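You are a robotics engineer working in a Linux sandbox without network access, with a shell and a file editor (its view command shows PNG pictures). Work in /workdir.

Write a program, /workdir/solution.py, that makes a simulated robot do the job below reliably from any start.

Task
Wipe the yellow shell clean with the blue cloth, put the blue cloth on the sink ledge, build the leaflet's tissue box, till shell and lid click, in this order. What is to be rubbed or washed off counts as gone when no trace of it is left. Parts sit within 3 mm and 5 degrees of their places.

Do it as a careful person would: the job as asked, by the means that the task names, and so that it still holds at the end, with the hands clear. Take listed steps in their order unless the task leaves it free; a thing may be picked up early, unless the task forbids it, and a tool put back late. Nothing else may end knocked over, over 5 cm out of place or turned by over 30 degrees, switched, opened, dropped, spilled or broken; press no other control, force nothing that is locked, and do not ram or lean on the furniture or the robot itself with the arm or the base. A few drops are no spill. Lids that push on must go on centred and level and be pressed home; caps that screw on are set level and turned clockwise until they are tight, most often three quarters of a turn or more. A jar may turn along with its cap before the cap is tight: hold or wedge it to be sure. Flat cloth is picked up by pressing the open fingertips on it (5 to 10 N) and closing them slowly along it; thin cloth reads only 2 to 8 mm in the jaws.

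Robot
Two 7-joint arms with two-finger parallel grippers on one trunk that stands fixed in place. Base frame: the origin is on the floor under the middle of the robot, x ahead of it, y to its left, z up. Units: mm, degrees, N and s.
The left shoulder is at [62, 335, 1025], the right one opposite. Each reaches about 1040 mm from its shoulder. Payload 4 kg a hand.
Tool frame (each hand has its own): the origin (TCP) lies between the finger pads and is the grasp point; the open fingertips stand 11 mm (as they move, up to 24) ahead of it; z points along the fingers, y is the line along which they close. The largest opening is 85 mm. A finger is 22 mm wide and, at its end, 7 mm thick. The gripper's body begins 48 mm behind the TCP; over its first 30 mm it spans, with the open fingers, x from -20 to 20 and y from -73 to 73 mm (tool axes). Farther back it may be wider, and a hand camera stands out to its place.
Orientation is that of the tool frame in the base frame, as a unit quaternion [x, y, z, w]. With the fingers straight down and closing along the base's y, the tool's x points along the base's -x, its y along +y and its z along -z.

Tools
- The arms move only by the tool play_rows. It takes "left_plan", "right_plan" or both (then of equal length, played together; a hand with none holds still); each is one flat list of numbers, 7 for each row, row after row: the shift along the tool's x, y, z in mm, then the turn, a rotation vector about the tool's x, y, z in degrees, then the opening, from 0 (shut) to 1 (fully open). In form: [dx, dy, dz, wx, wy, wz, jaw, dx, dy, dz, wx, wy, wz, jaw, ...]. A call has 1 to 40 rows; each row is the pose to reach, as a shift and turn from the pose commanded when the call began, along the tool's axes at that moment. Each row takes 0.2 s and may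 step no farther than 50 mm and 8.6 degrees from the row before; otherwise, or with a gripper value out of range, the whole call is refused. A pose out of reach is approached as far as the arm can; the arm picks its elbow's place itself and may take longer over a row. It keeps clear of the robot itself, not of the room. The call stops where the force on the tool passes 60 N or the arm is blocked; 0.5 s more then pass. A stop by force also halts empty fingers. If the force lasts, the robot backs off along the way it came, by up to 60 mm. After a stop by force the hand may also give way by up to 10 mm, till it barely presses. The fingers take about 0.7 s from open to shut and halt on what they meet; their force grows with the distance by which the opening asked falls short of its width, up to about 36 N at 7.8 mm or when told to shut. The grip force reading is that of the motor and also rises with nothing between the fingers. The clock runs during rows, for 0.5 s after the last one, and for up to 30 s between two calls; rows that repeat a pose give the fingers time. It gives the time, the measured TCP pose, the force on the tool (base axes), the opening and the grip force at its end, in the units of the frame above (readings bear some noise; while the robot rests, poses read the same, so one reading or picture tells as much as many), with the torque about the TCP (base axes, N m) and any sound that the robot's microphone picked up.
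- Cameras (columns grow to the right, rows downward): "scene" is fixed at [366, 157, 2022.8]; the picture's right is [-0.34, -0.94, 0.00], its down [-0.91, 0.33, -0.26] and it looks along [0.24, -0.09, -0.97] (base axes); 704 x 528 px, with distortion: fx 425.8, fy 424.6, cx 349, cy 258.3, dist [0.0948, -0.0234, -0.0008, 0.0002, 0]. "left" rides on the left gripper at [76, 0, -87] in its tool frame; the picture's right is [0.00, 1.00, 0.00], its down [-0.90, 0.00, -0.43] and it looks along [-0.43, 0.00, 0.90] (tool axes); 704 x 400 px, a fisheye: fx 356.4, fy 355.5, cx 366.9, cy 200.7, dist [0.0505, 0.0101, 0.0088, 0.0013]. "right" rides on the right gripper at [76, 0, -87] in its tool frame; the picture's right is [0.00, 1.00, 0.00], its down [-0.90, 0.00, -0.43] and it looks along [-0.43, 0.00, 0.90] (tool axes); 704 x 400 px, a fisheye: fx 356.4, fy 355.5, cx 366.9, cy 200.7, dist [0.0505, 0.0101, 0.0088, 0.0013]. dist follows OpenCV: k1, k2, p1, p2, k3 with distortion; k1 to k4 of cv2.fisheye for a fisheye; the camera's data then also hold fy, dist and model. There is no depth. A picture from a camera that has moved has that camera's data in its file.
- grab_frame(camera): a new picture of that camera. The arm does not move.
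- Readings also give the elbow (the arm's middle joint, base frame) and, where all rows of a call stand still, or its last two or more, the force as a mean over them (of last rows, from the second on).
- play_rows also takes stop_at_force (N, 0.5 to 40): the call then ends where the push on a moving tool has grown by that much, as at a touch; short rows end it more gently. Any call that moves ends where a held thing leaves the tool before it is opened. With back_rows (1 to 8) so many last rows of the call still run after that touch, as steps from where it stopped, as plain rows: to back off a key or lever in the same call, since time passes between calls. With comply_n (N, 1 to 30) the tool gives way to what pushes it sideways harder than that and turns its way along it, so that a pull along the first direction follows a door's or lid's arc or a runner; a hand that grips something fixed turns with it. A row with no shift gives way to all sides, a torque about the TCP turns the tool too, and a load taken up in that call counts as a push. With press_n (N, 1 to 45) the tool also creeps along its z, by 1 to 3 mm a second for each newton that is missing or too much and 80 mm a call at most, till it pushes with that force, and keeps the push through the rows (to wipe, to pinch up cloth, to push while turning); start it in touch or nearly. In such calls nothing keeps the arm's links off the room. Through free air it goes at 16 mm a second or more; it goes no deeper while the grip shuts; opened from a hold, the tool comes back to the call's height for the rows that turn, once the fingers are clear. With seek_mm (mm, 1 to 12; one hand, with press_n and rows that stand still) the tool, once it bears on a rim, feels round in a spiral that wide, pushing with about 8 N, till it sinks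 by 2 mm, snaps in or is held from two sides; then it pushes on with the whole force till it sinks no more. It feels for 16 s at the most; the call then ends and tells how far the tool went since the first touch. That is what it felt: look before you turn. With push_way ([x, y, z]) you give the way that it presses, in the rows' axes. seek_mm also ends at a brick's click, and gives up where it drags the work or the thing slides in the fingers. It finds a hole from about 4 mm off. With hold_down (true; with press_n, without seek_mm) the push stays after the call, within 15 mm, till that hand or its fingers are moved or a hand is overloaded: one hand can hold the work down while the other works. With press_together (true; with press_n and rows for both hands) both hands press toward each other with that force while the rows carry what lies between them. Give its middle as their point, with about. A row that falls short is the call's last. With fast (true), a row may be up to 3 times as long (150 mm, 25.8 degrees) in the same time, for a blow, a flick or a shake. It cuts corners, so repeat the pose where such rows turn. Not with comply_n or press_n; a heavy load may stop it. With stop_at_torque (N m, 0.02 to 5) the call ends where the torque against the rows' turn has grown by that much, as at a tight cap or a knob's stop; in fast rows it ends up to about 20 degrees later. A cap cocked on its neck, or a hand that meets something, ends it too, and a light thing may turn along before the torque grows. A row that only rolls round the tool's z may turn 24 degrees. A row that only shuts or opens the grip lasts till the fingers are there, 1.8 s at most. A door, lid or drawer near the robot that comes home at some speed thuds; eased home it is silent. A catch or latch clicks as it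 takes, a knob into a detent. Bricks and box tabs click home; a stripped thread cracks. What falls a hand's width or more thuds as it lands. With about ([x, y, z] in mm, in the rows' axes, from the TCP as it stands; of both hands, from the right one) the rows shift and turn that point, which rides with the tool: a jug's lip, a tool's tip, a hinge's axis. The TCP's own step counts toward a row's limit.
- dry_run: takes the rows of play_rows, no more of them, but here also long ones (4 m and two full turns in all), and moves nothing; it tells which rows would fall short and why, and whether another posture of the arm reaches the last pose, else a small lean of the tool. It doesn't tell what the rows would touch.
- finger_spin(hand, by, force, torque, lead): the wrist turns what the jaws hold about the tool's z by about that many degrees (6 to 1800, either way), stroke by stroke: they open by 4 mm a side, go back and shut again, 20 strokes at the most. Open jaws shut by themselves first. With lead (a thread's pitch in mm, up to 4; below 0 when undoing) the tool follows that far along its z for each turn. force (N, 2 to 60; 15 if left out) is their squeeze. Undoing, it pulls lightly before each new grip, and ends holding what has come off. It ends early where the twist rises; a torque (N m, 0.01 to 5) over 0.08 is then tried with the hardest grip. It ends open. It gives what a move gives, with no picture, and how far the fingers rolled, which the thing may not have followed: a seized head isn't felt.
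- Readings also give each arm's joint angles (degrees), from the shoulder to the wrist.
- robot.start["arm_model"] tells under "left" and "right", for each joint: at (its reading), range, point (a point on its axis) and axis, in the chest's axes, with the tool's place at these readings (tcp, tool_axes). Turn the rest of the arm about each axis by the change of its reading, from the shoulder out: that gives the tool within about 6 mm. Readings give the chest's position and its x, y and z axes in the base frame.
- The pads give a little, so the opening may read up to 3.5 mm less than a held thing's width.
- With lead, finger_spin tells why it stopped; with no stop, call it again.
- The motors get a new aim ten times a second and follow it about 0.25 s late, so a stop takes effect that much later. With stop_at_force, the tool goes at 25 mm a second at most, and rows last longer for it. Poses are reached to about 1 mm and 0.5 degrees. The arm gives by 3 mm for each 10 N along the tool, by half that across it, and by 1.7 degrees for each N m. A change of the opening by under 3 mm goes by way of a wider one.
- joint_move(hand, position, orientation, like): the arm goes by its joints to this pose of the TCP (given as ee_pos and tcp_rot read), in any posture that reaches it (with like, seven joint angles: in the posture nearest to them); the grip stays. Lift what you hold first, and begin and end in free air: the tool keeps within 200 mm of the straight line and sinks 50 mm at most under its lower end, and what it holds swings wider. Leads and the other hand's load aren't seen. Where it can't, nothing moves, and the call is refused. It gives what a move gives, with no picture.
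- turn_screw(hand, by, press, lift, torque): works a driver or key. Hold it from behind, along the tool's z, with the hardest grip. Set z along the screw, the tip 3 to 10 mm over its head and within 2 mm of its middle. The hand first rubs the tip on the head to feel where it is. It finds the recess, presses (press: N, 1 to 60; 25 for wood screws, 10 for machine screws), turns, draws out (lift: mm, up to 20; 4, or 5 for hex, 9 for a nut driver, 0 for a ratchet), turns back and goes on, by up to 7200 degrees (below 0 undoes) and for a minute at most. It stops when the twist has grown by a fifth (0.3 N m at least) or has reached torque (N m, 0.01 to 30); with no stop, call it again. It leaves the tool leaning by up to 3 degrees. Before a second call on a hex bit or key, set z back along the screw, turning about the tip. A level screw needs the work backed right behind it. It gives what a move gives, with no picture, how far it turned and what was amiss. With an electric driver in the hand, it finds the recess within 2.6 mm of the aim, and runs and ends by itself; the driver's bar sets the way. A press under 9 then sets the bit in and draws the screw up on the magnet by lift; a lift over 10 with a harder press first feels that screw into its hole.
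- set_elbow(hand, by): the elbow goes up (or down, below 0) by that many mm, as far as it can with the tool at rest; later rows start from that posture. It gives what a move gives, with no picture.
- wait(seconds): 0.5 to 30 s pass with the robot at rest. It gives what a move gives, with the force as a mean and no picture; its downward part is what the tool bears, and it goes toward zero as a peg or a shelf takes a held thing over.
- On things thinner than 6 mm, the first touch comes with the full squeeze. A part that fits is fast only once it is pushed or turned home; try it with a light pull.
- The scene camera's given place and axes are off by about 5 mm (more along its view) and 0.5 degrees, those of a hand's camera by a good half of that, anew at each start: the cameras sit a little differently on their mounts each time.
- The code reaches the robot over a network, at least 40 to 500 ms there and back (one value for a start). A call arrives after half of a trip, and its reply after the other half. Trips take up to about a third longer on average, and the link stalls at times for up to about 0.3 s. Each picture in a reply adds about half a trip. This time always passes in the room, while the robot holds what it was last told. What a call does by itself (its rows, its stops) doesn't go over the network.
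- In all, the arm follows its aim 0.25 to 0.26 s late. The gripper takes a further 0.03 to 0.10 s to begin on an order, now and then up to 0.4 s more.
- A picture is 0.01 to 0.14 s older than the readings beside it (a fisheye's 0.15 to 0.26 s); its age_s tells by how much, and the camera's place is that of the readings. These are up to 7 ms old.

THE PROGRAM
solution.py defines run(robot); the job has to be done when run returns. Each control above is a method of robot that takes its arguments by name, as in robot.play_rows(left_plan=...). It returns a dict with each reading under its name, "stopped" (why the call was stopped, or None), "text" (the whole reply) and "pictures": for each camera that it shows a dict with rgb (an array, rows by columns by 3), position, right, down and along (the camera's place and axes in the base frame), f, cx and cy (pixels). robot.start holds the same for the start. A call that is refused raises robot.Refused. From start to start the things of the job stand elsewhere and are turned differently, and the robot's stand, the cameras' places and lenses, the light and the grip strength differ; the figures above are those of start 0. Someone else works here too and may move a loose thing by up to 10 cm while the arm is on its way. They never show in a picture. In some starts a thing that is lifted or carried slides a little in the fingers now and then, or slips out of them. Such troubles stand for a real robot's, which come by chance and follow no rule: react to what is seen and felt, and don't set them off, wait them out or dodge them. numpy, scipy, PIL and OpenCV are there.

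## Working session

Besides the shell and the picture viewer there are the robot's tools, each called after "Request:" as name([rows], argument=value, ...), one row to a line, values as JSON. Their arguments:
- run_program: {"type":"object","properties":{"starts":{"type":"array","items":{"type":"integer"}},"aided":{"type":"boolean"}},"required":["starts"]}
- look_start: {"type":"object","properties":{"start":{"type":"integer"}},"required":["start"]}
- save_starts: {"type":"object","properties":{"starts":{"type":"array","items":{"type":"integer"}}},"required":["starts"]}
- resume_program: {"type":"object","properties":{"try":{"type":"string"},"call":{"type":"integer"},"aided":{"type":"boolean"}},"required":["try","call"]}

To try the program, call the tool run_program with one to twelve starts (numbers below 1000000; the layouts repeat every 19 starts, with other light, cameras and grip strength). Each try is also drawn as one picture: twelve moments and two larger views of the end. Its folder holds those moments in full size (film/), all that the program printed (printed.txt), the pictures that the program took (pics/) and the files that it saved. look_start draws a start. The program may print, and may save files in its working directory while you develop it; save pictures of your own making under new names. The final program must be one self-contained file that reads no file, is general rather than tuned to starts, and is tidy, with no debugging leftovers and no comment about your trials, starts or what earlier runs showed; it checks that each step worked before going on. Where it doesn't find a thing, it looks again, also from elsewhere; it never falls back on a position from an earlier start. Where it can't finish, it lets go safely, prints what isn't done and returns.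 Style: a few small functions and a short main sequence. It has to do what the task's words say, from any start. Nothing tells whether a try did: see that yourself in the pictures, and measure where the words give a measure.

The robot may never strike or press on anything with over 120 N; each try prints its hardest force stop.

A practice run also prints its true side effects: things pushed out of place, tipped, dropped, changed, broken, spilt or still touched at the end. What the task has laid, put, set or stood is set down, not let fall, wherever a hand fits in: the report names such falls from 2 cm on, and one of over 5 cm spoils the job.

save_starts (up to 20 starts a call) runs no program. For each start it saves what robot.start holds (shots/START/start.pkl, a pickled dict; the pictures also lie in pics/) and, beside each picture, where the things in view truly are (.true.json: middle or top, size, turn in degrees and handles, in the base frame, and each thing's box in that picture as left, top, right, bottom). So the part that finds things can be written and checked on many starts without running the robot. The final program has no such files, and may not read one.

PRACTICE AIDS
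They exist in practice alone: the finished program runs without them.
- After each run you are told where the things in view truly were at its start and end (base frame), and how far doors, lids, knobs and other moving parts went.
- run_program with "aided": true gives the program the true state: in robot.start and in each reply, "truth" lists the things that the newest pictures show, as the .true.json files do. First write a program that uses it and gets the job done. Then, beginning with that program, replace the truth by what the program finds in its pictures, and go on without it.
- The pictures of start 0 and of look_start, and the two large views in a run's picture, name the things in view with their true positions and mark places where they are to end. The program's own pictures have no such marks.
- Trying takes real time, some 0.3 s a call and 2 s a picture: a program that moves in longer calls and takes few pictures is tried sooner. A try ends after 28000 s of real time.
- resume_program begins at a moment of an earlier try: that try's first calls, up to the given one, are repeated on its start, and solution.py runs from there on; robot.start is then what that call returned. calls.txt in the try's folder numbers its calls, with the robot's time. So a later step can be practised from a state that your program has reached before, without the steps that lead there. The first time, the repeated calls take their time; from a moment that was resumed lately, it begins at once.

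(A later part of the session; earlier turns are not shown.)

View /workdir/v/m8.png

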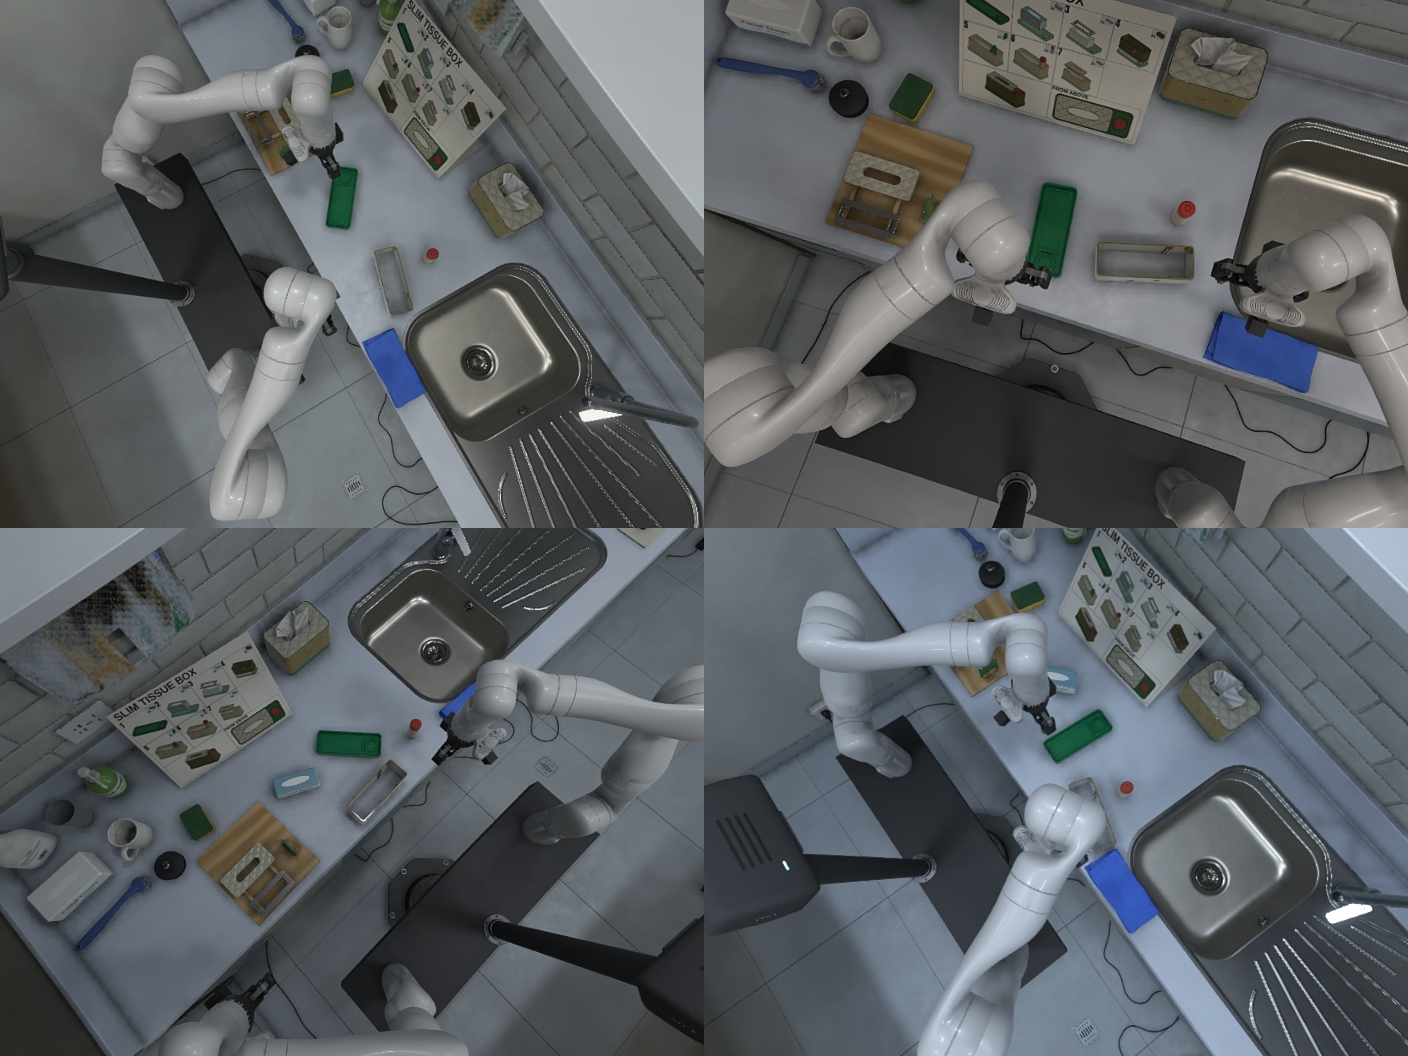

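View /workdir/v/m12.png

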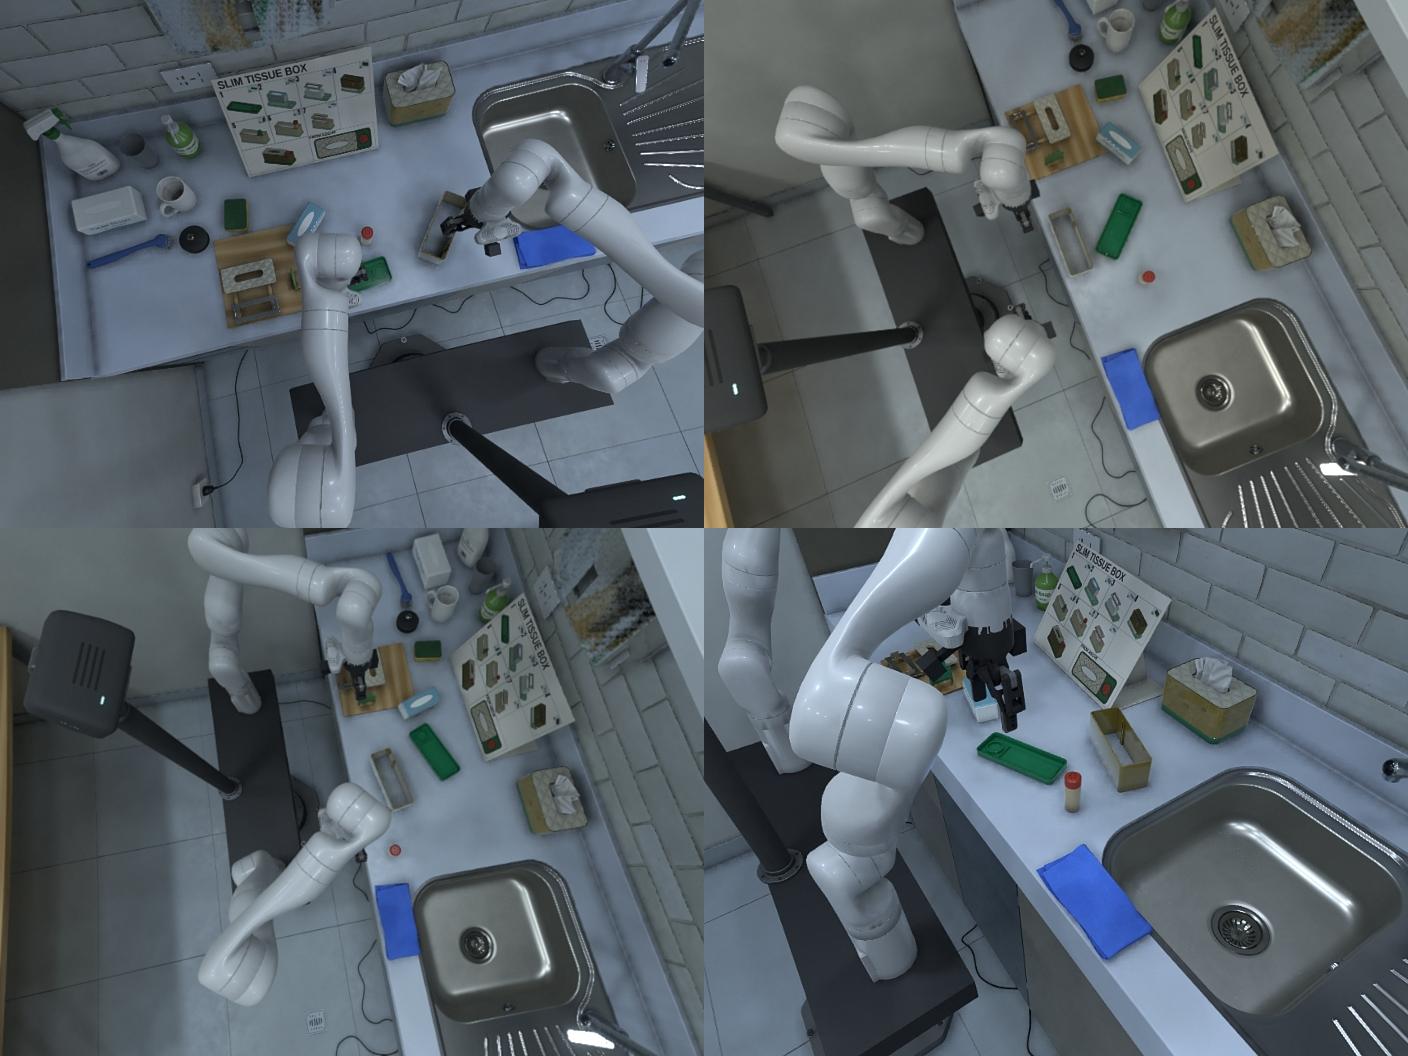

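View /workdir/v/m16.png

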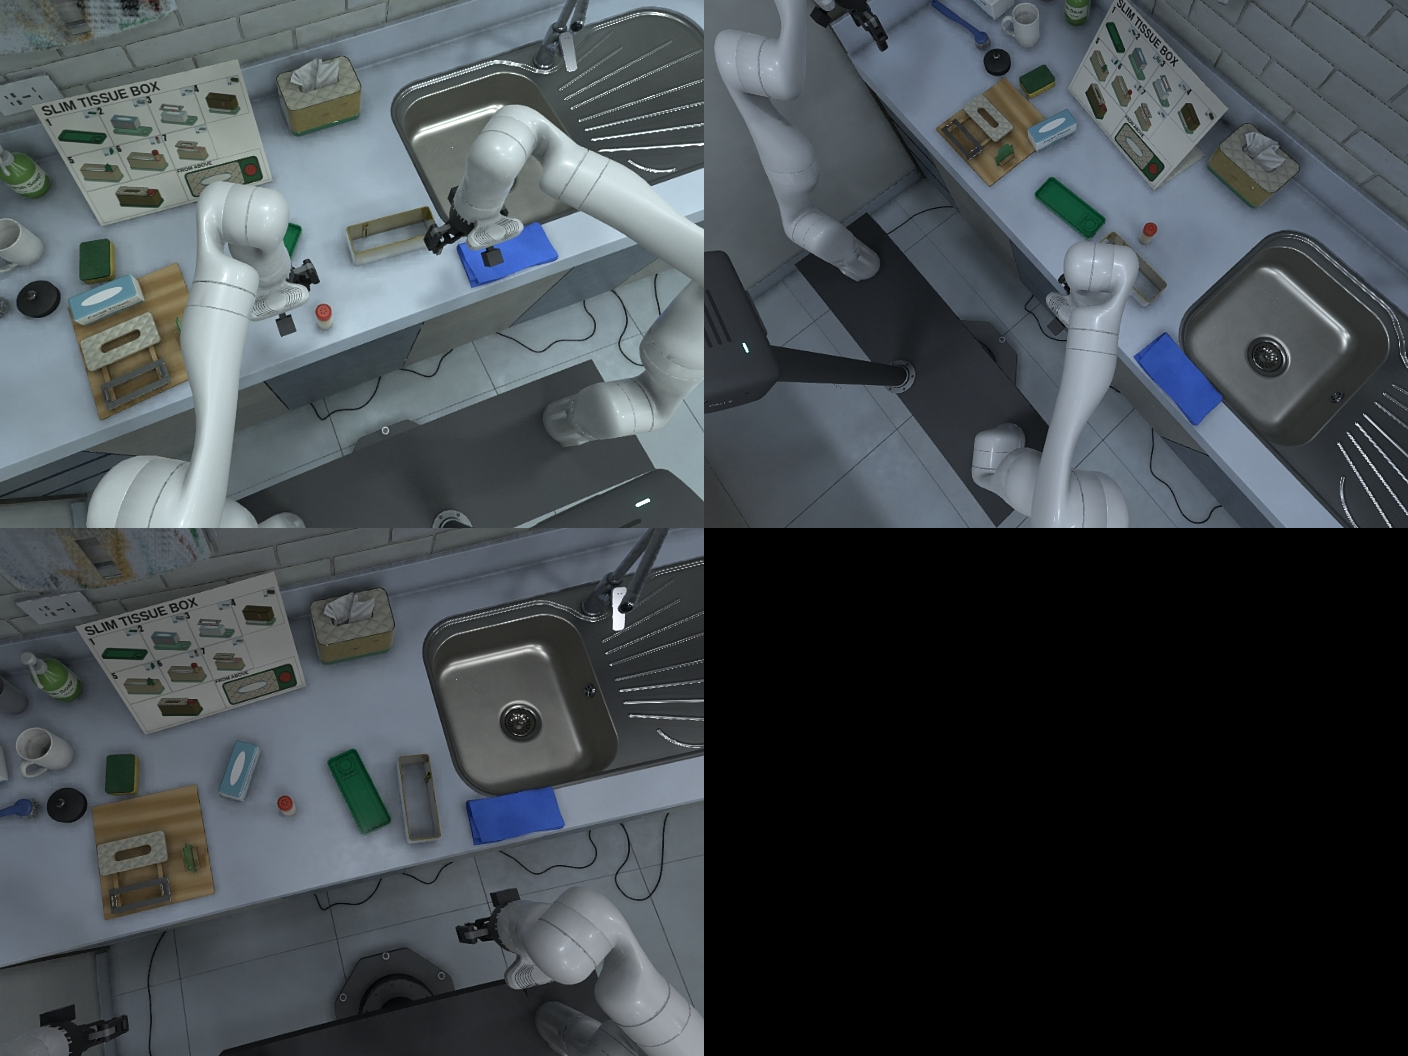

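```bash
mkdir -p /workdir/dev && cd /workdir/dev && cat > lib0.py <<'EOF'
import numpy as np, cv2, pickle, time
from scipy.spatial.transform import Rotation as Rot

def rz(a):
    return Rot.from_euler('z', a, degrees=True).as_matrix()
def down(yaw=0., pitch=0., roll=0.):
    # fingers down; yaw = heading the camera looks toward; pitch>0 tips the fingers toward the heading
    return rz(yaw) @ Rot.from_euler('y', -pitch, degrees=True).as_matrix() @ Rot.from_euler('x', roll, degrees=True).as_matrix() @ np.diag([-1., 1., -1.])
CAMP=np.array([76.,0,-87]); CAMA=np.array([-0.4286,0,0.9035])
class Bot:
    def __init__(s, robot):
        s.r=robot; s.last=robot.start; s.jaw={h:min(1,robot.start[h+'_grip_width']/85.) for h in ('left','right')}; s.n=0
    def pose(s,h):
        return np.array(s.last[h+'_ee_pos'],float), Rot.from_quat(s.last[h+'_tcp_rot']).as_matrix()
    def play(s,**k):
        t=time.time()
        r=s.r.play_rows(**k); s.last=r
        if r['stopped']: print('   stopped:',r['stopped'])
        return r
    def rows(s,h,wps,step=45.,turn=8.):
        p0,R0=s.pose(h); p,R=p0,R0; out=[]
        for w in wps:
            q,Q=np.array(w[0],float),w[1]
            if len(w)>2 and w[2] is not None: s.jaw[h]=w[2]
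            rv=Rot.from_matrix(R.T@Q).as_rotvec()
            n=max(1,int(np.ceil(max(np.linalg.norm(q-p)/step,np.degrees(np.linalg.norm(rv))/turn))))
            for i in range(1,n+1):
                pp=p+(q-p)*i/n; RR=R@Rot.from_rotvec(rv*i/n).as_matrix()
                out.append(list(R0.T@(pp-p0))+list(Rot.from_matrix(R0.T@RR).as_rotvec(degrees=True))+[s.jaw[h]])
            p,R=q,Q
        return out
    def go(s,h,p,R=None,jaw=None,step=45.,turn=8.,**k):
        if R is None: R=s.pose(h)[1]
        while True:
            rows=s.rows(h,[(p,R,jaw)],step,turn)
            r=s.play(**{h+'_plan':[float(v) for row in rows[:40] for v in row]},**k)
            if len(rows)<=40 or r['stopped']: return r
    def path(s,h,wps,step=45.,turn=8.,**k):
        rows=s.rows(h,wps,step,turn)
        return s.play(**{h+'_plan':[float(v) for row in rows for v in row]},**k)
    def grip(s,h,jaw,n=1,**k):
        s.jaw[h]=jaw
        return s.play(**{h+'_plan':[0,0,0,0,0,0,float(jaw)]*n},**k)
    def view(s,h,target,dist,yaw,pitch,roll=0):
        R=down(yaw,pitch,roll); p=np.array(target)-R@(CAMP+dist*CAMA)
        return p,R
    def snap(s,cam,name):
        r=s.r.grab_frame(camera=cam)
        pic=r['pictures'][cam]
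        pickle.dump({'pic':{k:pic[k] for k in pic},'truth':r.get('truth'),'read':{k:v for k,v in s.last.items() if k not in('pictures','truth')}},open(name+'.pkl','wb'))
        cv2.imwrite(name+'.png',pic['rgb'][...,::-1])
        return pic
    def show(s,h,tag=''):
        r=s.last
        print(tag,'t',r['time_s'],h,r[h+'_ee_pos'],np.round(Rot.from_quat(r[h+'_tcp_rot']).as_euler('zyx',degrees=True),1),'F',r[h+'_wrist_force'],'M',r[h+'_moment'],'w',r[h+'_grip_width'],r[h+'_finger_force'],'J',r[h+'_joint angles'])
def truth(r,name):
    t=r['truth']
    if isinstance(t,dict): t=t.get('things',t)
    for x in t:
        if x['name']==name: return x
EOF
cat > e1.py <<'EOF'
def run(robot):
    b=Bot(robot)
    print(robot.start['truth'])
    print([a for a in dir(robot) if not a.startswith('_')])
    T=robot.start
    sh=np.array([713,-266,889.]); 
    h='right'
    t=time.time()
    r=b.go('left',[450,450,1150],down(0))
    print(time.time()-t, r['text'], list(r['pictures']), list(r))
    def look(h,name,tg,d,yaw,pitch):
        p,R=b.view(h,tg,d,yaw,pitch)
        b.go(h,p,R); b.show(h,name); print('    want',p.round(1)); b.snap(h,name)
    look(h,'shell_top',sh,260,18,-25)
    look(h,'shell_top2',sh,200,108,-25)
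    look(h,'shell_a',sh,230,108,10)
    look(h,'shell_b',sh,240,18,15)
    look(h,'shell_c',sh,230,-72,10)
    look(h,'base_top',[759,-96,859],260,67,-25)
    look(h,'base_b',[759,-96,859],260,-23,0)
    look(h,'cloth',[544,-503,856],260,0,-10)
    h='left'
    look(h,'board',[600,350,880],260,0,-25)
    look(h,'frame',[550,381,880],180,0,0)
    look(h,'frame2',[550,381,880],190,0,25)
    look(h,'lid',[648,383,880],180,0,0)
    look(h,'div',[607,255,900],180,-90,10)
    look(h,'div2',[607,255,900],180,0,10)
    look(h,'leaf',[1020,140,1000],380,0,25)
EOF
cat lib0.py e1.py > ../solution.py
```

```text
(no output)
```

Request:
run_program(starts=[0], aided=true)

```text
start 0: the program ran to its end; ended at 43 s after 31 calls; force stops 0; side effects: none; picture: runs/002_start0/film.png
truly, at the start (base frame, mm): blue cloth middle [544.0, -503.0, 856.0], its own corners [[495.0, -390.0, 851.0], [497.0, -408.0, 860.0], [511.0, -393.0, 857.0], [509.0, -398.0, 855.0]], 27% lying open; yellow shell middle [713.0, -266.0, 889.0], turned -162.0 degrees; sink ledge top [537.0, -535.0, 850.0], turned -90.0 degrees; green box base middle [759.0, -96.0, 859.0], turned 157.0 degrees; slim tissue pack middle [676.0, 114.0, 876.0], turned -15.0 degrees; steel press frame middle [550.0, 381.0, 880.0], turned -89.0 degrees; green divider middle [607.0, 255.0, 894.0], turned -89.0 degrees; toothpick pot middle [555.0, -155.0, 897.0], turned -89.0 degrees; quilted lid middle [648.0, 383.0, 879.0], turned -89.0 degrees; pine parts board middle [650.0, 348.0, 861.0], turned -89.0 degrees
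truly, at the end (base frame, mm): blue cloth middle [544.0, -503.0, 856.0], its own corners [[495.0, -390.0, 851.0], [497.0, -408.0, 860.0], [511.0, -393.0, 857.0], [509.0, -398.0, 855.0]], 27% lying open; yellow shell middle [713.0, -266.0, 889.0], turned -162.0 degrees; sink ledge top [537.0, -535.0, 850.0], turned -90.0 degrees; green box base middle [759.0, -96.0, 859.0], turned 157.0 degrees; slim tissue pack middle [676.0, 114.0, 876.0], turned -15.0 degrees; steel press frame middle [550.0, 381.0, 880.0], turned -89.0 degrees; green divider middle [607.0, 255.0, 894.0], turned -89.0 degrees; toothpick pot middle [555.0, -155.0, 897.0], turned -89.0 degrees; quilted lid middle [648.0, 383.0, 879.0], turned -89.0 degrees; tissue box leaflet middle [1025.0, 100.0, 983.0], turned -91.0 degrees; pine parts board middle [650.0, 348.0, 861.0], turned -89.0 degrees; sponge middle [855.0, 395.0, 866.0]; half-used towel stack middle [1140.0, 195.0, 1290.0], turned -90.0 degrees; towel dispenser cover middle [1099.0, 193.0, 1420.0], turned to 0.0 degrees (shut 0.0, open 80.0); sink strainer middle [808.0, -650.0, 697.0], turned -80.0 degrees
truly, parts that move: towel dispenser cover turns from 0 (shut) to 80 (open) degrees: 0 at the start, 0 to 0 on the way, 0 at the end
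3] [161.2 -12.2 175.5] F [-0.1, -0.2, -0.4] M [-0.03, 0.01, -0.03] w 85.2 0.0 J [-0.9, 52.8, -49.0, 30.6, 37.7, 117.7, 175.6]
    want [ 726.4 -307.1 1004. ]
shell_b t 12.2 right [655.3, -285.9, 1008.7] [ 161.6   14.  -175.4] F [-0.7, 0.4, -0.2] M [-0.03, 0.02, 0.03] w 85.2 0.0 J [-29.7, 47.8, -70.6, 72.0, 48.6, 74.3, 163.2]
    want [ 656.4 -284.4 1007.5]
shell_c t 15.8 right [700.4, -221.8, 1002.9] [-107.6    3.4  170.4] F [-0.4, -0.8, -0.8] M [0.01, 0.0, -0.01] w 85.2 0.1 J [4.0, 55.7, -41.7, 34.0, 43.8, 98.1, 83.2]
    want [ 699.6 -224.9 1004. ]
base_top t 18.1 right [710.7, -196.7, 1004.2] [-130.9   -0.3  171.6] F [0.1, 0.2, -0.5] M [0.01, 0.01, -0.02] w 85.2 0.0 J [14.1, 66.3, -39.8, 4.5, 47.4, 112.8, 116.8]
    want [ 770.9  -68.  1008. ]
base_b t 19.6 right [710.9, -185.3, 1003.3] [-133.6    0.   172.2] F [0.3, -1.1, -0.7] M [-0.01, 0.01, 0.0] w 85.2 0.0 J [15.8, 67.4, -39.6, 1.1, 47.4, 113.8, 120.2]
    want [ 726.4  -82.2 1006.9]
cloth t 23.2 right [534.3, -500.9, 1009.1] [ 179.8   -9.9 -179.4] F [-0.2, 0.5, 0.1] M [-0.06, -0.01, 0.03] w 85.2 0.1 J [-43.5, 47.5, -60.3, 62.5, 38.1, 99.2, 173.2]
    want [ 534.8 -503.  1007.8]
board t 26.6 left [580.8, 377.2, 1062.6] [180.  -17.7 179.9] F [1.0, 0.2, -0.2] M [0.04, 0.04, 0.02] w 85.2 0.1 J [-12.9, 49.1, -30.7, 34.8, 21.5, 117.2, 175.2]
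    want [ 630.4  350.  1029. ]
frame t 28.7 left [547.1, 379.6, 955.5] [-180.    -0.2 -179.9] F [0.3, -0.3, 0.0] M [0.03, 0.0, 0.01] w 85.2 0.1 J [-34.4, 37.9, -49.7, 83.9, 29.6, 72.1, 161.4]
    want [548.9 381.  955.6]
frame2 t 30.8 left [508.4, 382.8, 955.0] [ 179.7   25.3 -179.8] F [0.7, -0.3, 0.1] M [-0.04, 0.02, 0.0] w 85.2 0.2 J [-55.9, 20.5, -58.9, 117.9, 35.2, 29.4, 154.7]
    want [509.3 381.  954.4]
lid t 33.3 left [646.7, 380.5, 953.9] [-179.8   -0.3 -180. ] F [-0.6, 0.2, 1.1] M [0.02, -0.01, 0.02] w 85.2 0.2 J [-24.1, 49.9, -46.7, 59.5, 34.1, 83.1, 165.1]
    want [646.9 383.  955.6]
div t 36.4 left [630.8, 336.7, 961.4] [-142.7    1.9  176. ] F [0.8, -0.3, -1.2] M [0.05, -0.02, -0.01] w 85.2 0.1 J [-27.7, 79.7, -118.7, 66.6, 89.6, 116.3, 175.2]
    want [607.  269.3 974.3]
div2 t 38.7 left [592.4, 255.4, 975.6] [ 179.9   10.1 -180. ] F [-0.5, 0.1, 0.0] M [0.02, 0.03, -0.03] w 85.2 0.1 J [-28.5, 64.8, -100.1, 83.4, 74.3, 96.7, 121.6]
    want [592.7 255.  974.3]
leaf t 41.9 left [767.8, 167.3, 1136.1] [-179.7   21.3  179.5] F [0.1, -0.9, -0.4] M [0.02, 0.02, 0.02] w 85.2 0.0 J [14.9, 57.9, -84.3, 2.2, 88.9, 101.2, 165.0]
    want [ 832.9  140.  1195.6]
```

```bash
cd /workdir; ls -R runs/002_start0 | head -120; head -c 6000 runs/002_start0/printed.txt; cat runs/002_start0/calls.txt | head
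```

```text
runs/002_start0:
base_b.pkl
base_b.png
base_top.pkl
base_top.png
board.pkl
board.png
calls.txt
cloth.pkl
cloth.png
div.pkl
div.png
div2.pkl
div2.png
film
film.png
frame.pkl
frame.png
frame2.pkl
frame2.png
leaf.pkl
leaf.png
lid.pkl
lid.png
pics
printed.txt
shell_a.pkl
shell_a.png
shell_b.pkl
shell_b.png
shell_c.pkl
shell_c.png
shell_top.pkl
shell_top.png
shell_top2.pkl
shell_top2.png
solution.py

runs/002_start0/film:
00_0s.png
01_6s.png
02_6s.png
03_12s.png
04_18s.png
05_23s.png
06_23s.png
07_29s.png
08_36s.png
09_42s.png
10_42s.png
11_43s.png

runs/002_start0/pics:
000_left.json
000_left.png
000_right.json
000_right.png
000_scene.json
000_scene.png
004_right.json
004_right.png
006_right.json
006_right.png
008_right.json
008_right.png
011_right.json
011_right.png
013_right.json
013_right.png
016_right.json
016_right.png
018_right.json
018_right.png
021_right.json
021_right.png
023_left.json
023_left.png
026_left.json
026_left.png
028_left.json
028_left.png
030_left.json
030_left.png
033_left.json
033_left.png
035_left.json
035_left.png
038_left.json
038_left.png
[{'name': 'blue cloth', 'centre': [544.0, -503.0, 856.0], 'corners': [[602.0, -403.0, 863.0], [495.0, -390.0, 851.0], [489.0, -604.0, 859.0], [590.0, -607.0, 853.0]], 'top_z': 873.0, 'own_corners': [[495.0, -390.0, 851.0], [497.0, -408.0, 860.0], [511.0, -393.0, 857.0], [509.0, -398.0, 855.0]], 'lies_open': 0.27}, {'name': 'yellow shell', 'centre': [713.0, -266.0, 889.0], 'size': [200.0, 72.0, 78.0], 'yaw': -162.0, 'tilt': 0, 'foot_top_z': [850.0, 928.0]}, {'name': 'sink ledge', 'top': [537.0, -535.0, 850.0], 'size': [370.0, 100.0], 'yaw': -90.0}, {'name': 'green box base', 'centre': [759.0, -96.0, 859.0], 'size': [209.0, 81.0, 18.0], 'yaw': 157.0, 'tilt': 0, 'foot_top_z': [850.0, 868.0]}, {'name': 'slim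 tissue pack', 'centre': [676.0, 114.0, 876.0], 'size': [136.0, 57.0, 52.0], 'yaw': -15.0, 'tilt': 0, 'foot_top_z': [850.0, 902.0]}, {'name': 'steel press frame', 'centre': [550.0, 381.0, 880.0], 'size': [132.0, 56.0, 17.0], 'yaw': -89.0, 'tilt': 0, 'foot_top_z': [872.0, 889.0]}, {'name': 'green divider', 'centre': [607.0, 255.0, 894.0], 'size': [3.0, 65.0, 70.0], 'yaw': -89.0, 'tilt': 0, 'foot_top_z': [859.0, 929.0]}, {'name': 'toothpick pot', 'centre': [555.0, -155.0, 897.0], 'size': [34.0, 34.0, 94.0], 'yaw': -89.0, 'tilt': 0, 'foot_top_z': [850.0, 944.0]}, {'name': 'quilted lid', 'centre': [648.0, 383.0, 879.0], 'size': [150.0, 72.0, 14.0], 'yaw': -89.0, 'tilt': 0, 'foot_top_z': [872.0, 886.0]}, {'name': 'pine parts board', 'centre': [650.0, 348.0, 861.0], 'size': [250.0, 270.0, 23.0], 'yaw': -89.0, 'tilt': 0, 'foot_top_z': [850.0, 873.0]}]
['Refused', 'start']
2.7853329181671143 time_s: 3.2
left_ee_pos: [450.6, 449.3, 1151.0]
left_tcp_rot: [0.0, 1.0, -0.001, 0.001]
left_wrist_force: [1.7, -0.1, -0.6]
left_moment: [-0.03, 0.03, 0.04]
left_grip_width: 85.2
left_finger_force: 0.1
left_joint angles: [-58.5, 24.9, -68.9, 70.8, 23.3, 98.9, 175.3]
left_elbow: [142.3, 480.4, 1410.0]
right_ee_pos: [402.9, -221.2, 1123.9]
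right_tcp_rot: [0.0, 1.0, 0.0, 0.0]
right_wrist_force: [0.4, -0.2, 0.2]
right_moment: [-0.01, 0.0, 0.01]
right_grip_width: 85.2
right_finger_force: 0.1
right_joint angles: [-38.5, 21.1, -80.1, 84.0, 20.7, 92.1, 139.8]
right_elbow: [165.5, -428.5, 1419.8]
left joints allow a turn about the tool's z of: [20.0, -360.0]
chest position: [0.1, 0.0, 1024.8]
chest axes: [[1.0, 0.0001, 0.0], [-0.0001, 1.0, 0.0], [0.0, 0.0, 1.0]] [] ['stopped', 'text', 'time_s', 'left_ee_pos', 'left_tcp_rot', 'left_wrist_force', 'left_moment', 'left_grip_width', 'left_finger_force', 'left_joint angles', 'left_elbow', 'right_ee_pos', 'right_tcp_rot', 'right_wrist_force', 'right_moment', 'right_grip_width', 'right_finger_force', 'right_joint angles', 'right_elbow', "left joints allow a turn about the tool's z of", 'chest position', 'chest axes', 'truth', 'pictures']
shell_top t 6.4 right [597.6, -243.3, 1074.1] [169.2 -13.8 176.7] F [-0.4, -0.2, 0.3] M [0.01, -0.03, -0.01] w 85.2 0.0 J [4.6, 49.4, -21.2, 28.8, 15.9, 117.4, 175.4]
    want [ 741.9 -256.6 1038. ]
shell_top2 t 8.1 right [599.7, -242.9, 1069.5] [165.7 -13.3 175.3] F [-0.4, -0.2, -0.2] M [0.01, -0.04, 0.0] w 85.2 0.1 J [2.8, 50.8, -32.8, 29.3, 25.8, 117.6, 175.2]
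    want [ 703.5 -236.7  978. ]
shell_a t 9.9 right [604.3, -245.4, 1065.3] [161.2 -12.2 175.5] F [-0.1, -0.2, -0.4] M [-0.03, 0.01, -0.03] w 85.2 0.0 J [-0.9, 52.8, -49.0, 30.6, 37.7, 117.7, 175.6]
    want [ 726.4 -307.1 1004. ]
shell_b t 12.2 right [655.3, -285.9, 1008.7] [ 161.6   14.  -175.4] F [-0.7, 0.4, -0.2] M [-0.03, 0.02, 0.03] w 85.2 0.0 J [-29.7, 47.8, -70.6, 72.0, 48.6, 74.3, 163.2]
    want [ 656.4 -284.4 1007.5]
shell_c t 15.8 right [700.4, -221.8, 1002.9] [-107.6    3.4  170.4] F [-0.4, -0.8, -0.8] M [0.01, 0.0, -0.01] w 85.2 0.1 J [4.0, 55.7, -41.7, 34.0, 43.8, 98.1, 83.2]
    want [ 699.6 -224.9 1004. ]
base_top t 18.1 right [710.7, -196.7, 1004.2] [-130.9   -0.3  171.6] F [0.1, 0.2, -0.5] M [0.01, 0.01, -0.02] w 85.2 0.0 J [14.1, 66.3, -39.8, 4.5, 47.4, 112.8, 116.8]
    want [ 770.9  -68.  1008. ]
base_b t 19.6 right [710.9, -185.3, 1003.3] [-133.6    0.   172.2] F [0.3, -1.1, -0.7] M [-0.01, 0.01, 0.0] w 85.2 0.0 J [15.8, 67.4, -39.6, 1.1, 47.4, 113.8, 120.2]
    want [ 726.4  -82.2 1006.9]
cloth t 23.2 right [534.3, -500.9, 1009.1] [ 179.8   -9.9 -179.4] F [-0.2, 0.5, 0.1] M [-0.06, -0.01, 0.03] w 85.2 0.1 J [-43.5, 47.5, -60.3, 62.5, 38.1, 99.2, 173.2]
    want [ 534.8 -503.  1007.8]
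board t 26.6 left [580.8, 377.2, 1062.6] [180.  -17.7 179.9] F [1.0, 0.2, -0.2] M [0.04, 0.04, 0.02] w 85.2 0.1 J [-12.9, 49.1, -30.7, 34.8, 21.5, 117.2, 175.2]
    want [ 630.4  350.  1029. ]
frame t 28.7 left [547.1, 379.6, 955.5] [-180.    -0.2 -179.9] F [0.3, -0.3, 0.0] M [0.03, 0.0, 0.01] w 85.2 0.1 J [-34.4, 37.9, -49.7, 83.9, 29.6, 72.1, 161.4]
    want [548.9 381.  955.6]
frame2 t 30.8 left [508.4, 382.8, 955.0] [ 179.7   25.3 -179.8] F [0.7, -0.3, 0.1] M [-0.04, 0.02, 0.0] w 85.2 0.2 J [-55.9, 20.5, -58.9, 117.9, 35.2, 29.4, 154.7]
    want [509.3 381.  954.4]
lid t 33.3 left [646.7, 380.5, 953.9] [-179.8   -0.3 -180. ] F [-0.6, 0.2, 1.1] M [0.02, -0.01, 0.02] w 85.2 0.2 J [-24.1, 49.9, -46.7, 59.5, 34.1, 83.1, 165.1]
    want [646.9 383.  955.6]
div t 36.4 left [630.8, 336.7, 961.4] [-142.7    1.9  176. ] F [0.8, -0.3, -1.2] M [0.05, -0.02, -0.01] w 85.2 0.1 J [-27.7, 79.7, -118.7, 66.6, 89.6, 116.3, 175.2]
    want [607.  269.3 974.3]
div2 t 38.7 left [592.4, 255.4, 975.6] [ 179.9   10.1 -180. ] F [-0.5, 0.1, 0.0] M [0.02, 0.03, -0.03] w 85.2 0.1 J [-28.5, 64.8, -100.1, 83.4, 74.3, 96.7, 121.6]
    want [592.7 255.  974.3]
leaf t 41.9 left [767.8, 167.3, 1136.1] [-179.7   21.3  179.5] F [0.1, -0.9, -0.4] M [0.02, 0.02, 0.02] w 85.2 0.0 J [14.9, 57.9, -84.3, 2.2, 88.9, 101.2, 165.0]
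    want [ 832.9  140.  1195.6]
1 3.2 s play_rows
2 6.4 s play_rows
3 6.7 s grab_frame
4 8.1 s play_rows
5 8.4 s grab_frame
6 9.9 s play_rows
7 10.2 s grab_frame
8 12.2 s play_rows
9 12.5 s grab_frame
10 15.8 s play_rows
```

View /workdir/runs/002_start0/film.png

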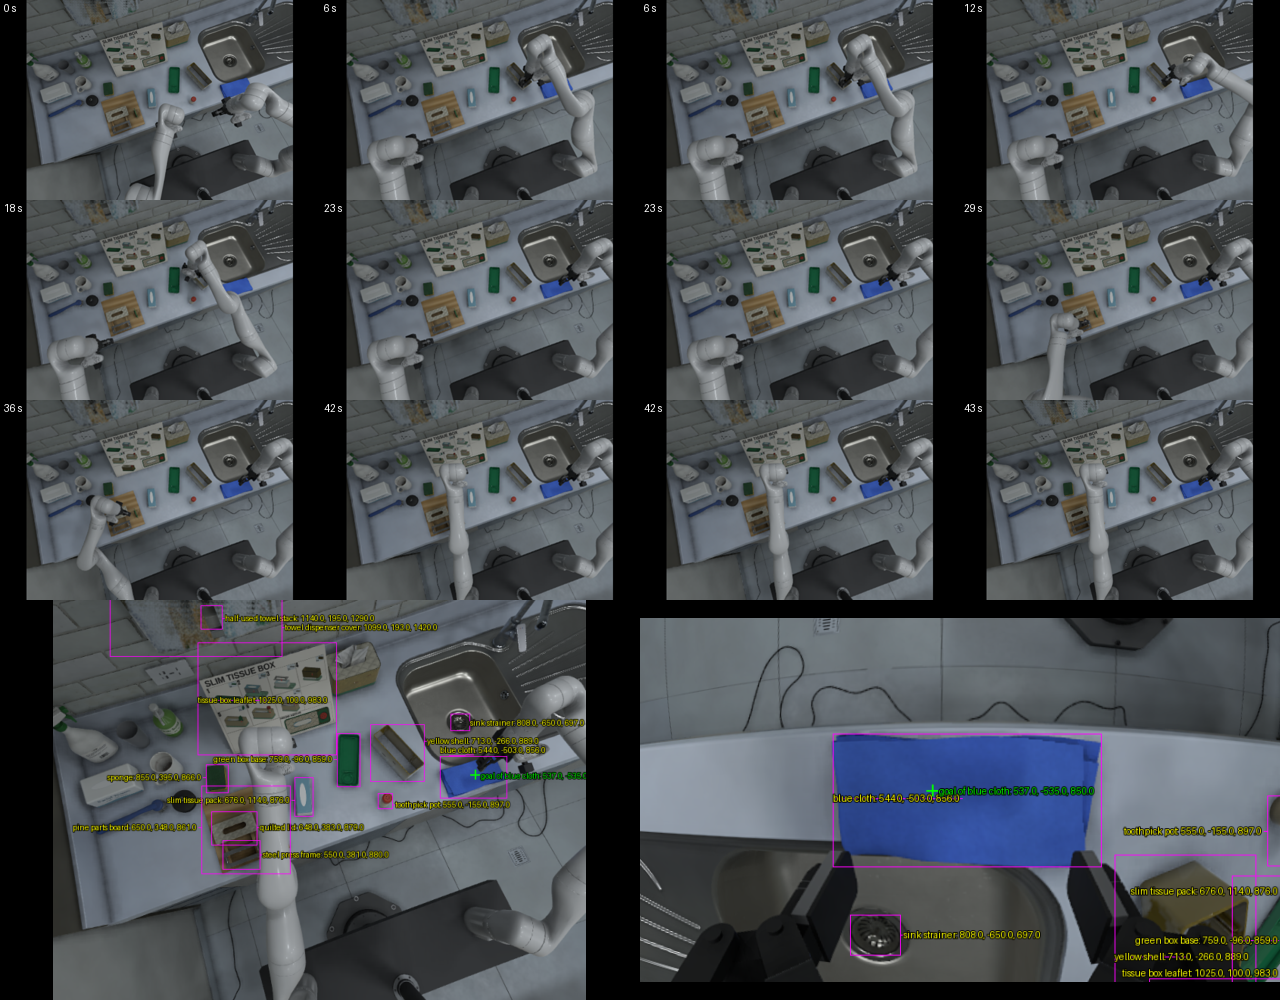

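```bash
cd /workdir && cat > dev/mont.py <<'EOF'
import sys, cv2, numpy as np
def mont(files,out,cols=2,scale=1.0,flip=False,crop=None,gain=1.0):
    ims=[]
    for f in files:
        im=cv2.imread(f)
        if crop: im=im[crop[1]:crop[3],crop[0]:crop[2]]
        if flip: im=im[::-1,::-1]
        im=cv2.resize(im,None,fx=scale,fy=scale,interpolation=cv2.INTER_CUBIC if scale>1 else cv2.INTER_AREA)
        im=np.clip(im*gain,0,255).astype(np.uint8)
        cv2.putText(im,'/'.join(f.split('/')[-1:])[:-4],(4,16),0,0.55,(0,255,255),1)
        ims.append(im)
    h=max(i.shape[0] for i in ims); w=max(i.shape[1] for i in ims)
    rows=(len(ims)+cols-1)//cols
    W=np.zeros((rows*h,cols*w,3),np.uint8)
    for j,im in enumerate(ims): W[(j//cols)*h:(j//cols)*h+im.shape[0],(j%cols)*w:(j%cols)*w+im.shape[1]]=im
    cv2.imwrite(out,W)
if __name__=='__main__':
    import argparse
    a=argparse.ArgumentParser(); a.add_argument('files',nargs='+'); a.add_argument('-o',default='/workdir/v/m.png'); a.add_argument('-c',type=int,default=2); a.add_argument('-s',type=float,default=1); a.add_argument('-f',action='store_true'); a.add_argument('-g',type=float,default=1); a.add_argument('--crop',type=int,nargs=4)
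    a=a.parse_args(); mont(a.files,a.o,a.c,a.s,a.f,a.crop,a.g)
EOF
cd runs/002_start0; python3 ../../dev/mont.py shell_a.png shell_b.png shell_c.png base_b.png board.png leaf.png -f -g 1.4 -o /workdir/v/a.png; python3 ../../dev/mont.py frame.png frame2.png lid.png div.png div2.png cloth.png -f -g 1.4 -o /workdir/v/b.png
```

```text
(no output)
```

View /workdir/v/a.png

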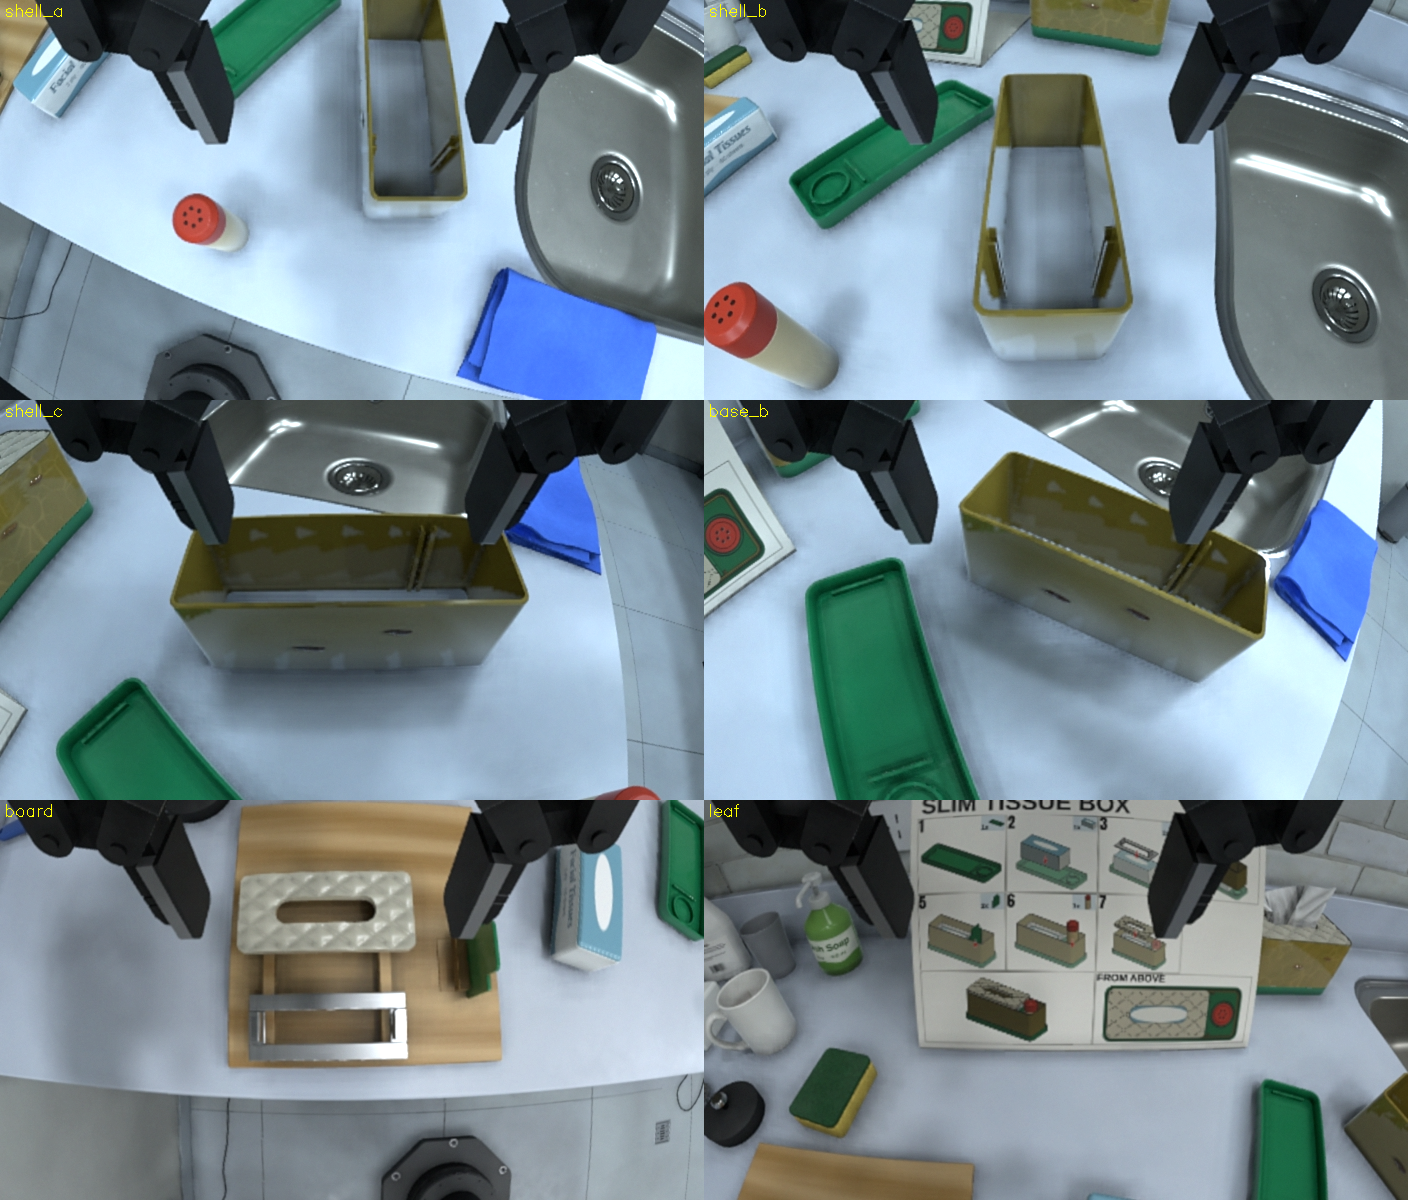

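View /workdir/v/b.png

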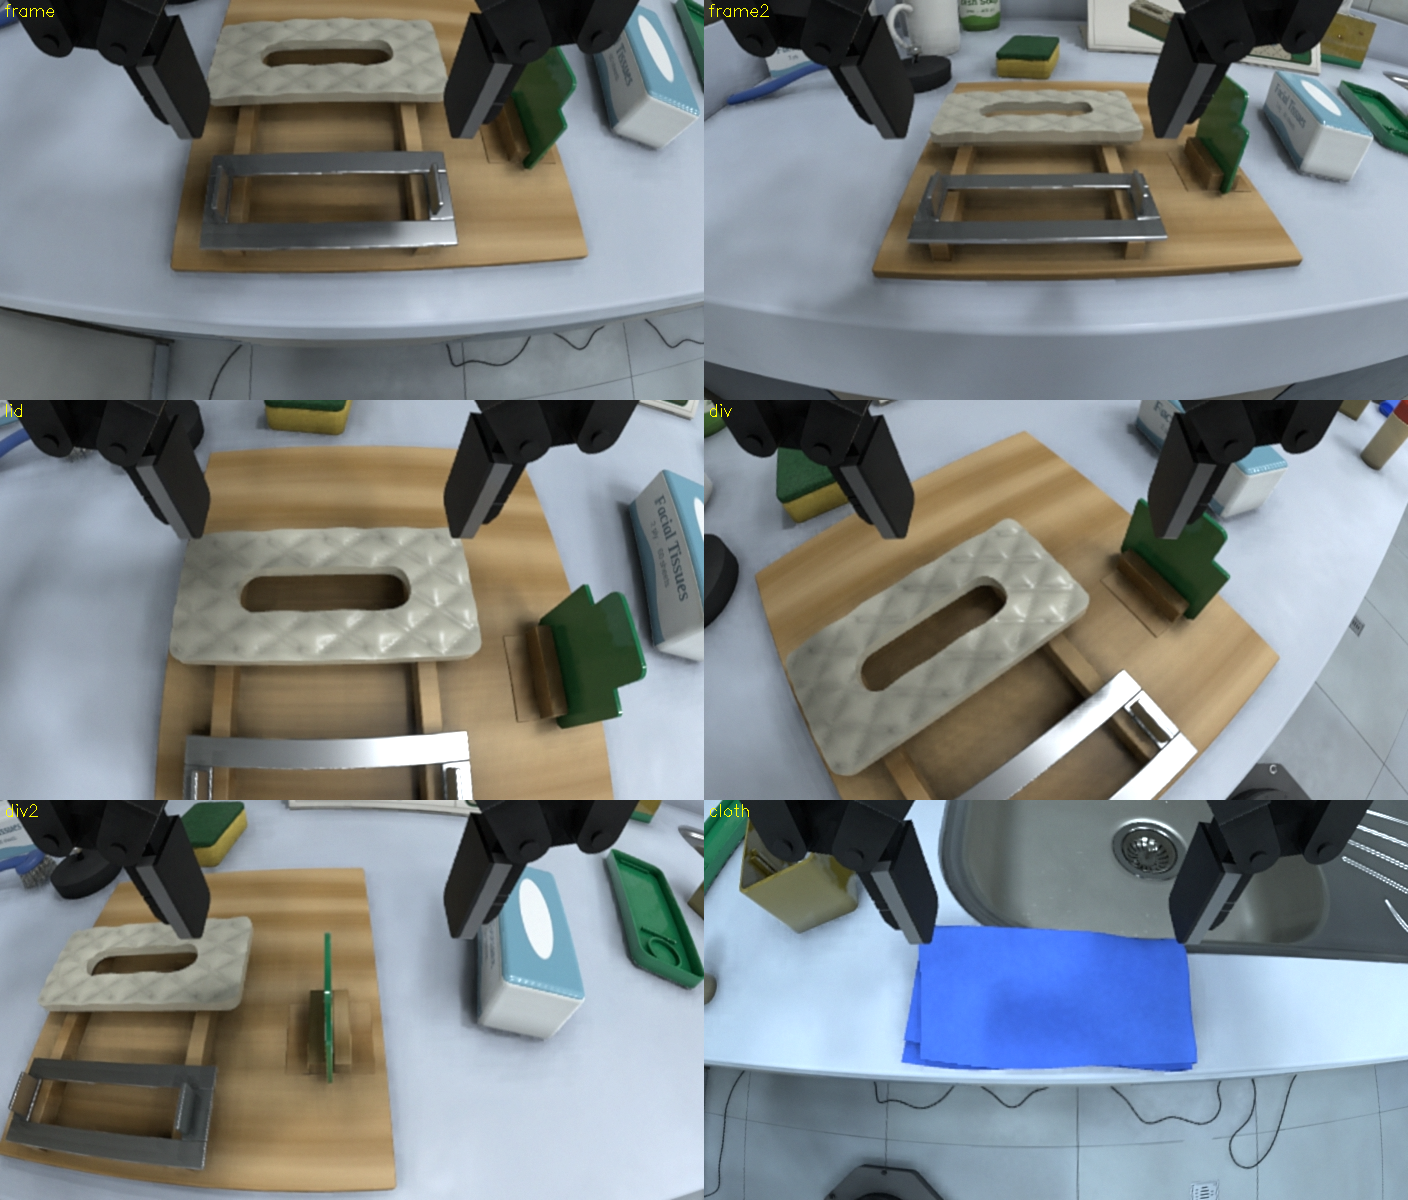

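```bash
cd /workdir && cat > dev/crops.py <<'EOF'
import json,pickle,cv2,numpy as np,sys
name=sys.argv[1]; cams=sys.argv[2].split(',')
tiles=[]
for i in range(19):
    s=pickle.load(open(f'shots/{i}/start.pkl','rb'))
    for cam in cams:
        for t in json.load(open(f'shots/{i}/pics/000_{cam}.true.json'))['things']:
            if t['name']==name and 'box' in t:
                l,tp,r,b=t['box']; im=s['pictures'][cam]['rgb'][...,::-1]
                cx,cy=(l+r)/2,(tp+b)/2; h=max(r-l,b-tp)/2+6
                k=115/h
                M=np.array([[k,0,115-k*cx],[0,k,115-k*cy]])
                o=cv2.warpAffine(im,M,(230,230),flags=cv2.INTER_CUBIC)
                o=np.clip(o*(170/np.percentile(o,90)),0,255).astype(np.uint8)
                if cam!='scene': o=o[::-1,::-1].copy()
                cv2.putText(o,f"{i}{cam[0]} {t.get('yaw')} {t.get('tilt')}",(2,14),0,0.5,(0,0,255),1)
                tiles.append(o)
C=7
while len(tiles)%C: tiles.append(tiles[0]*0)
cv2.imwrite('v/c.png',np.vstack([np.hstack(tiles[i:i+C]) for i in range(0,len(tiles),C)]))
EOF
python3 dev/crops.py 'yellow shell' right,left
```

```text
/workdir/dev/crops.py:14: RuntimeWarning: divide by zero encountered in scalar divide
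  o=np.clip(o*(170/np.percentile(o,90)),0,255).astype(np.uint8)
/workdir/dev/crops.py:14: RuntimeWarning: invalid value encountered in multiply
  o=np.clip(o*(170/np.percentile(o,90)),0,255).astype(np.uint8)
/workdir/dev/crops.py:14: RuntimeWarning: invalid value encountered in cast
  o=np.clip(o*(170/np.percentile(o,90)),0,255).astype(np.uint8)
```

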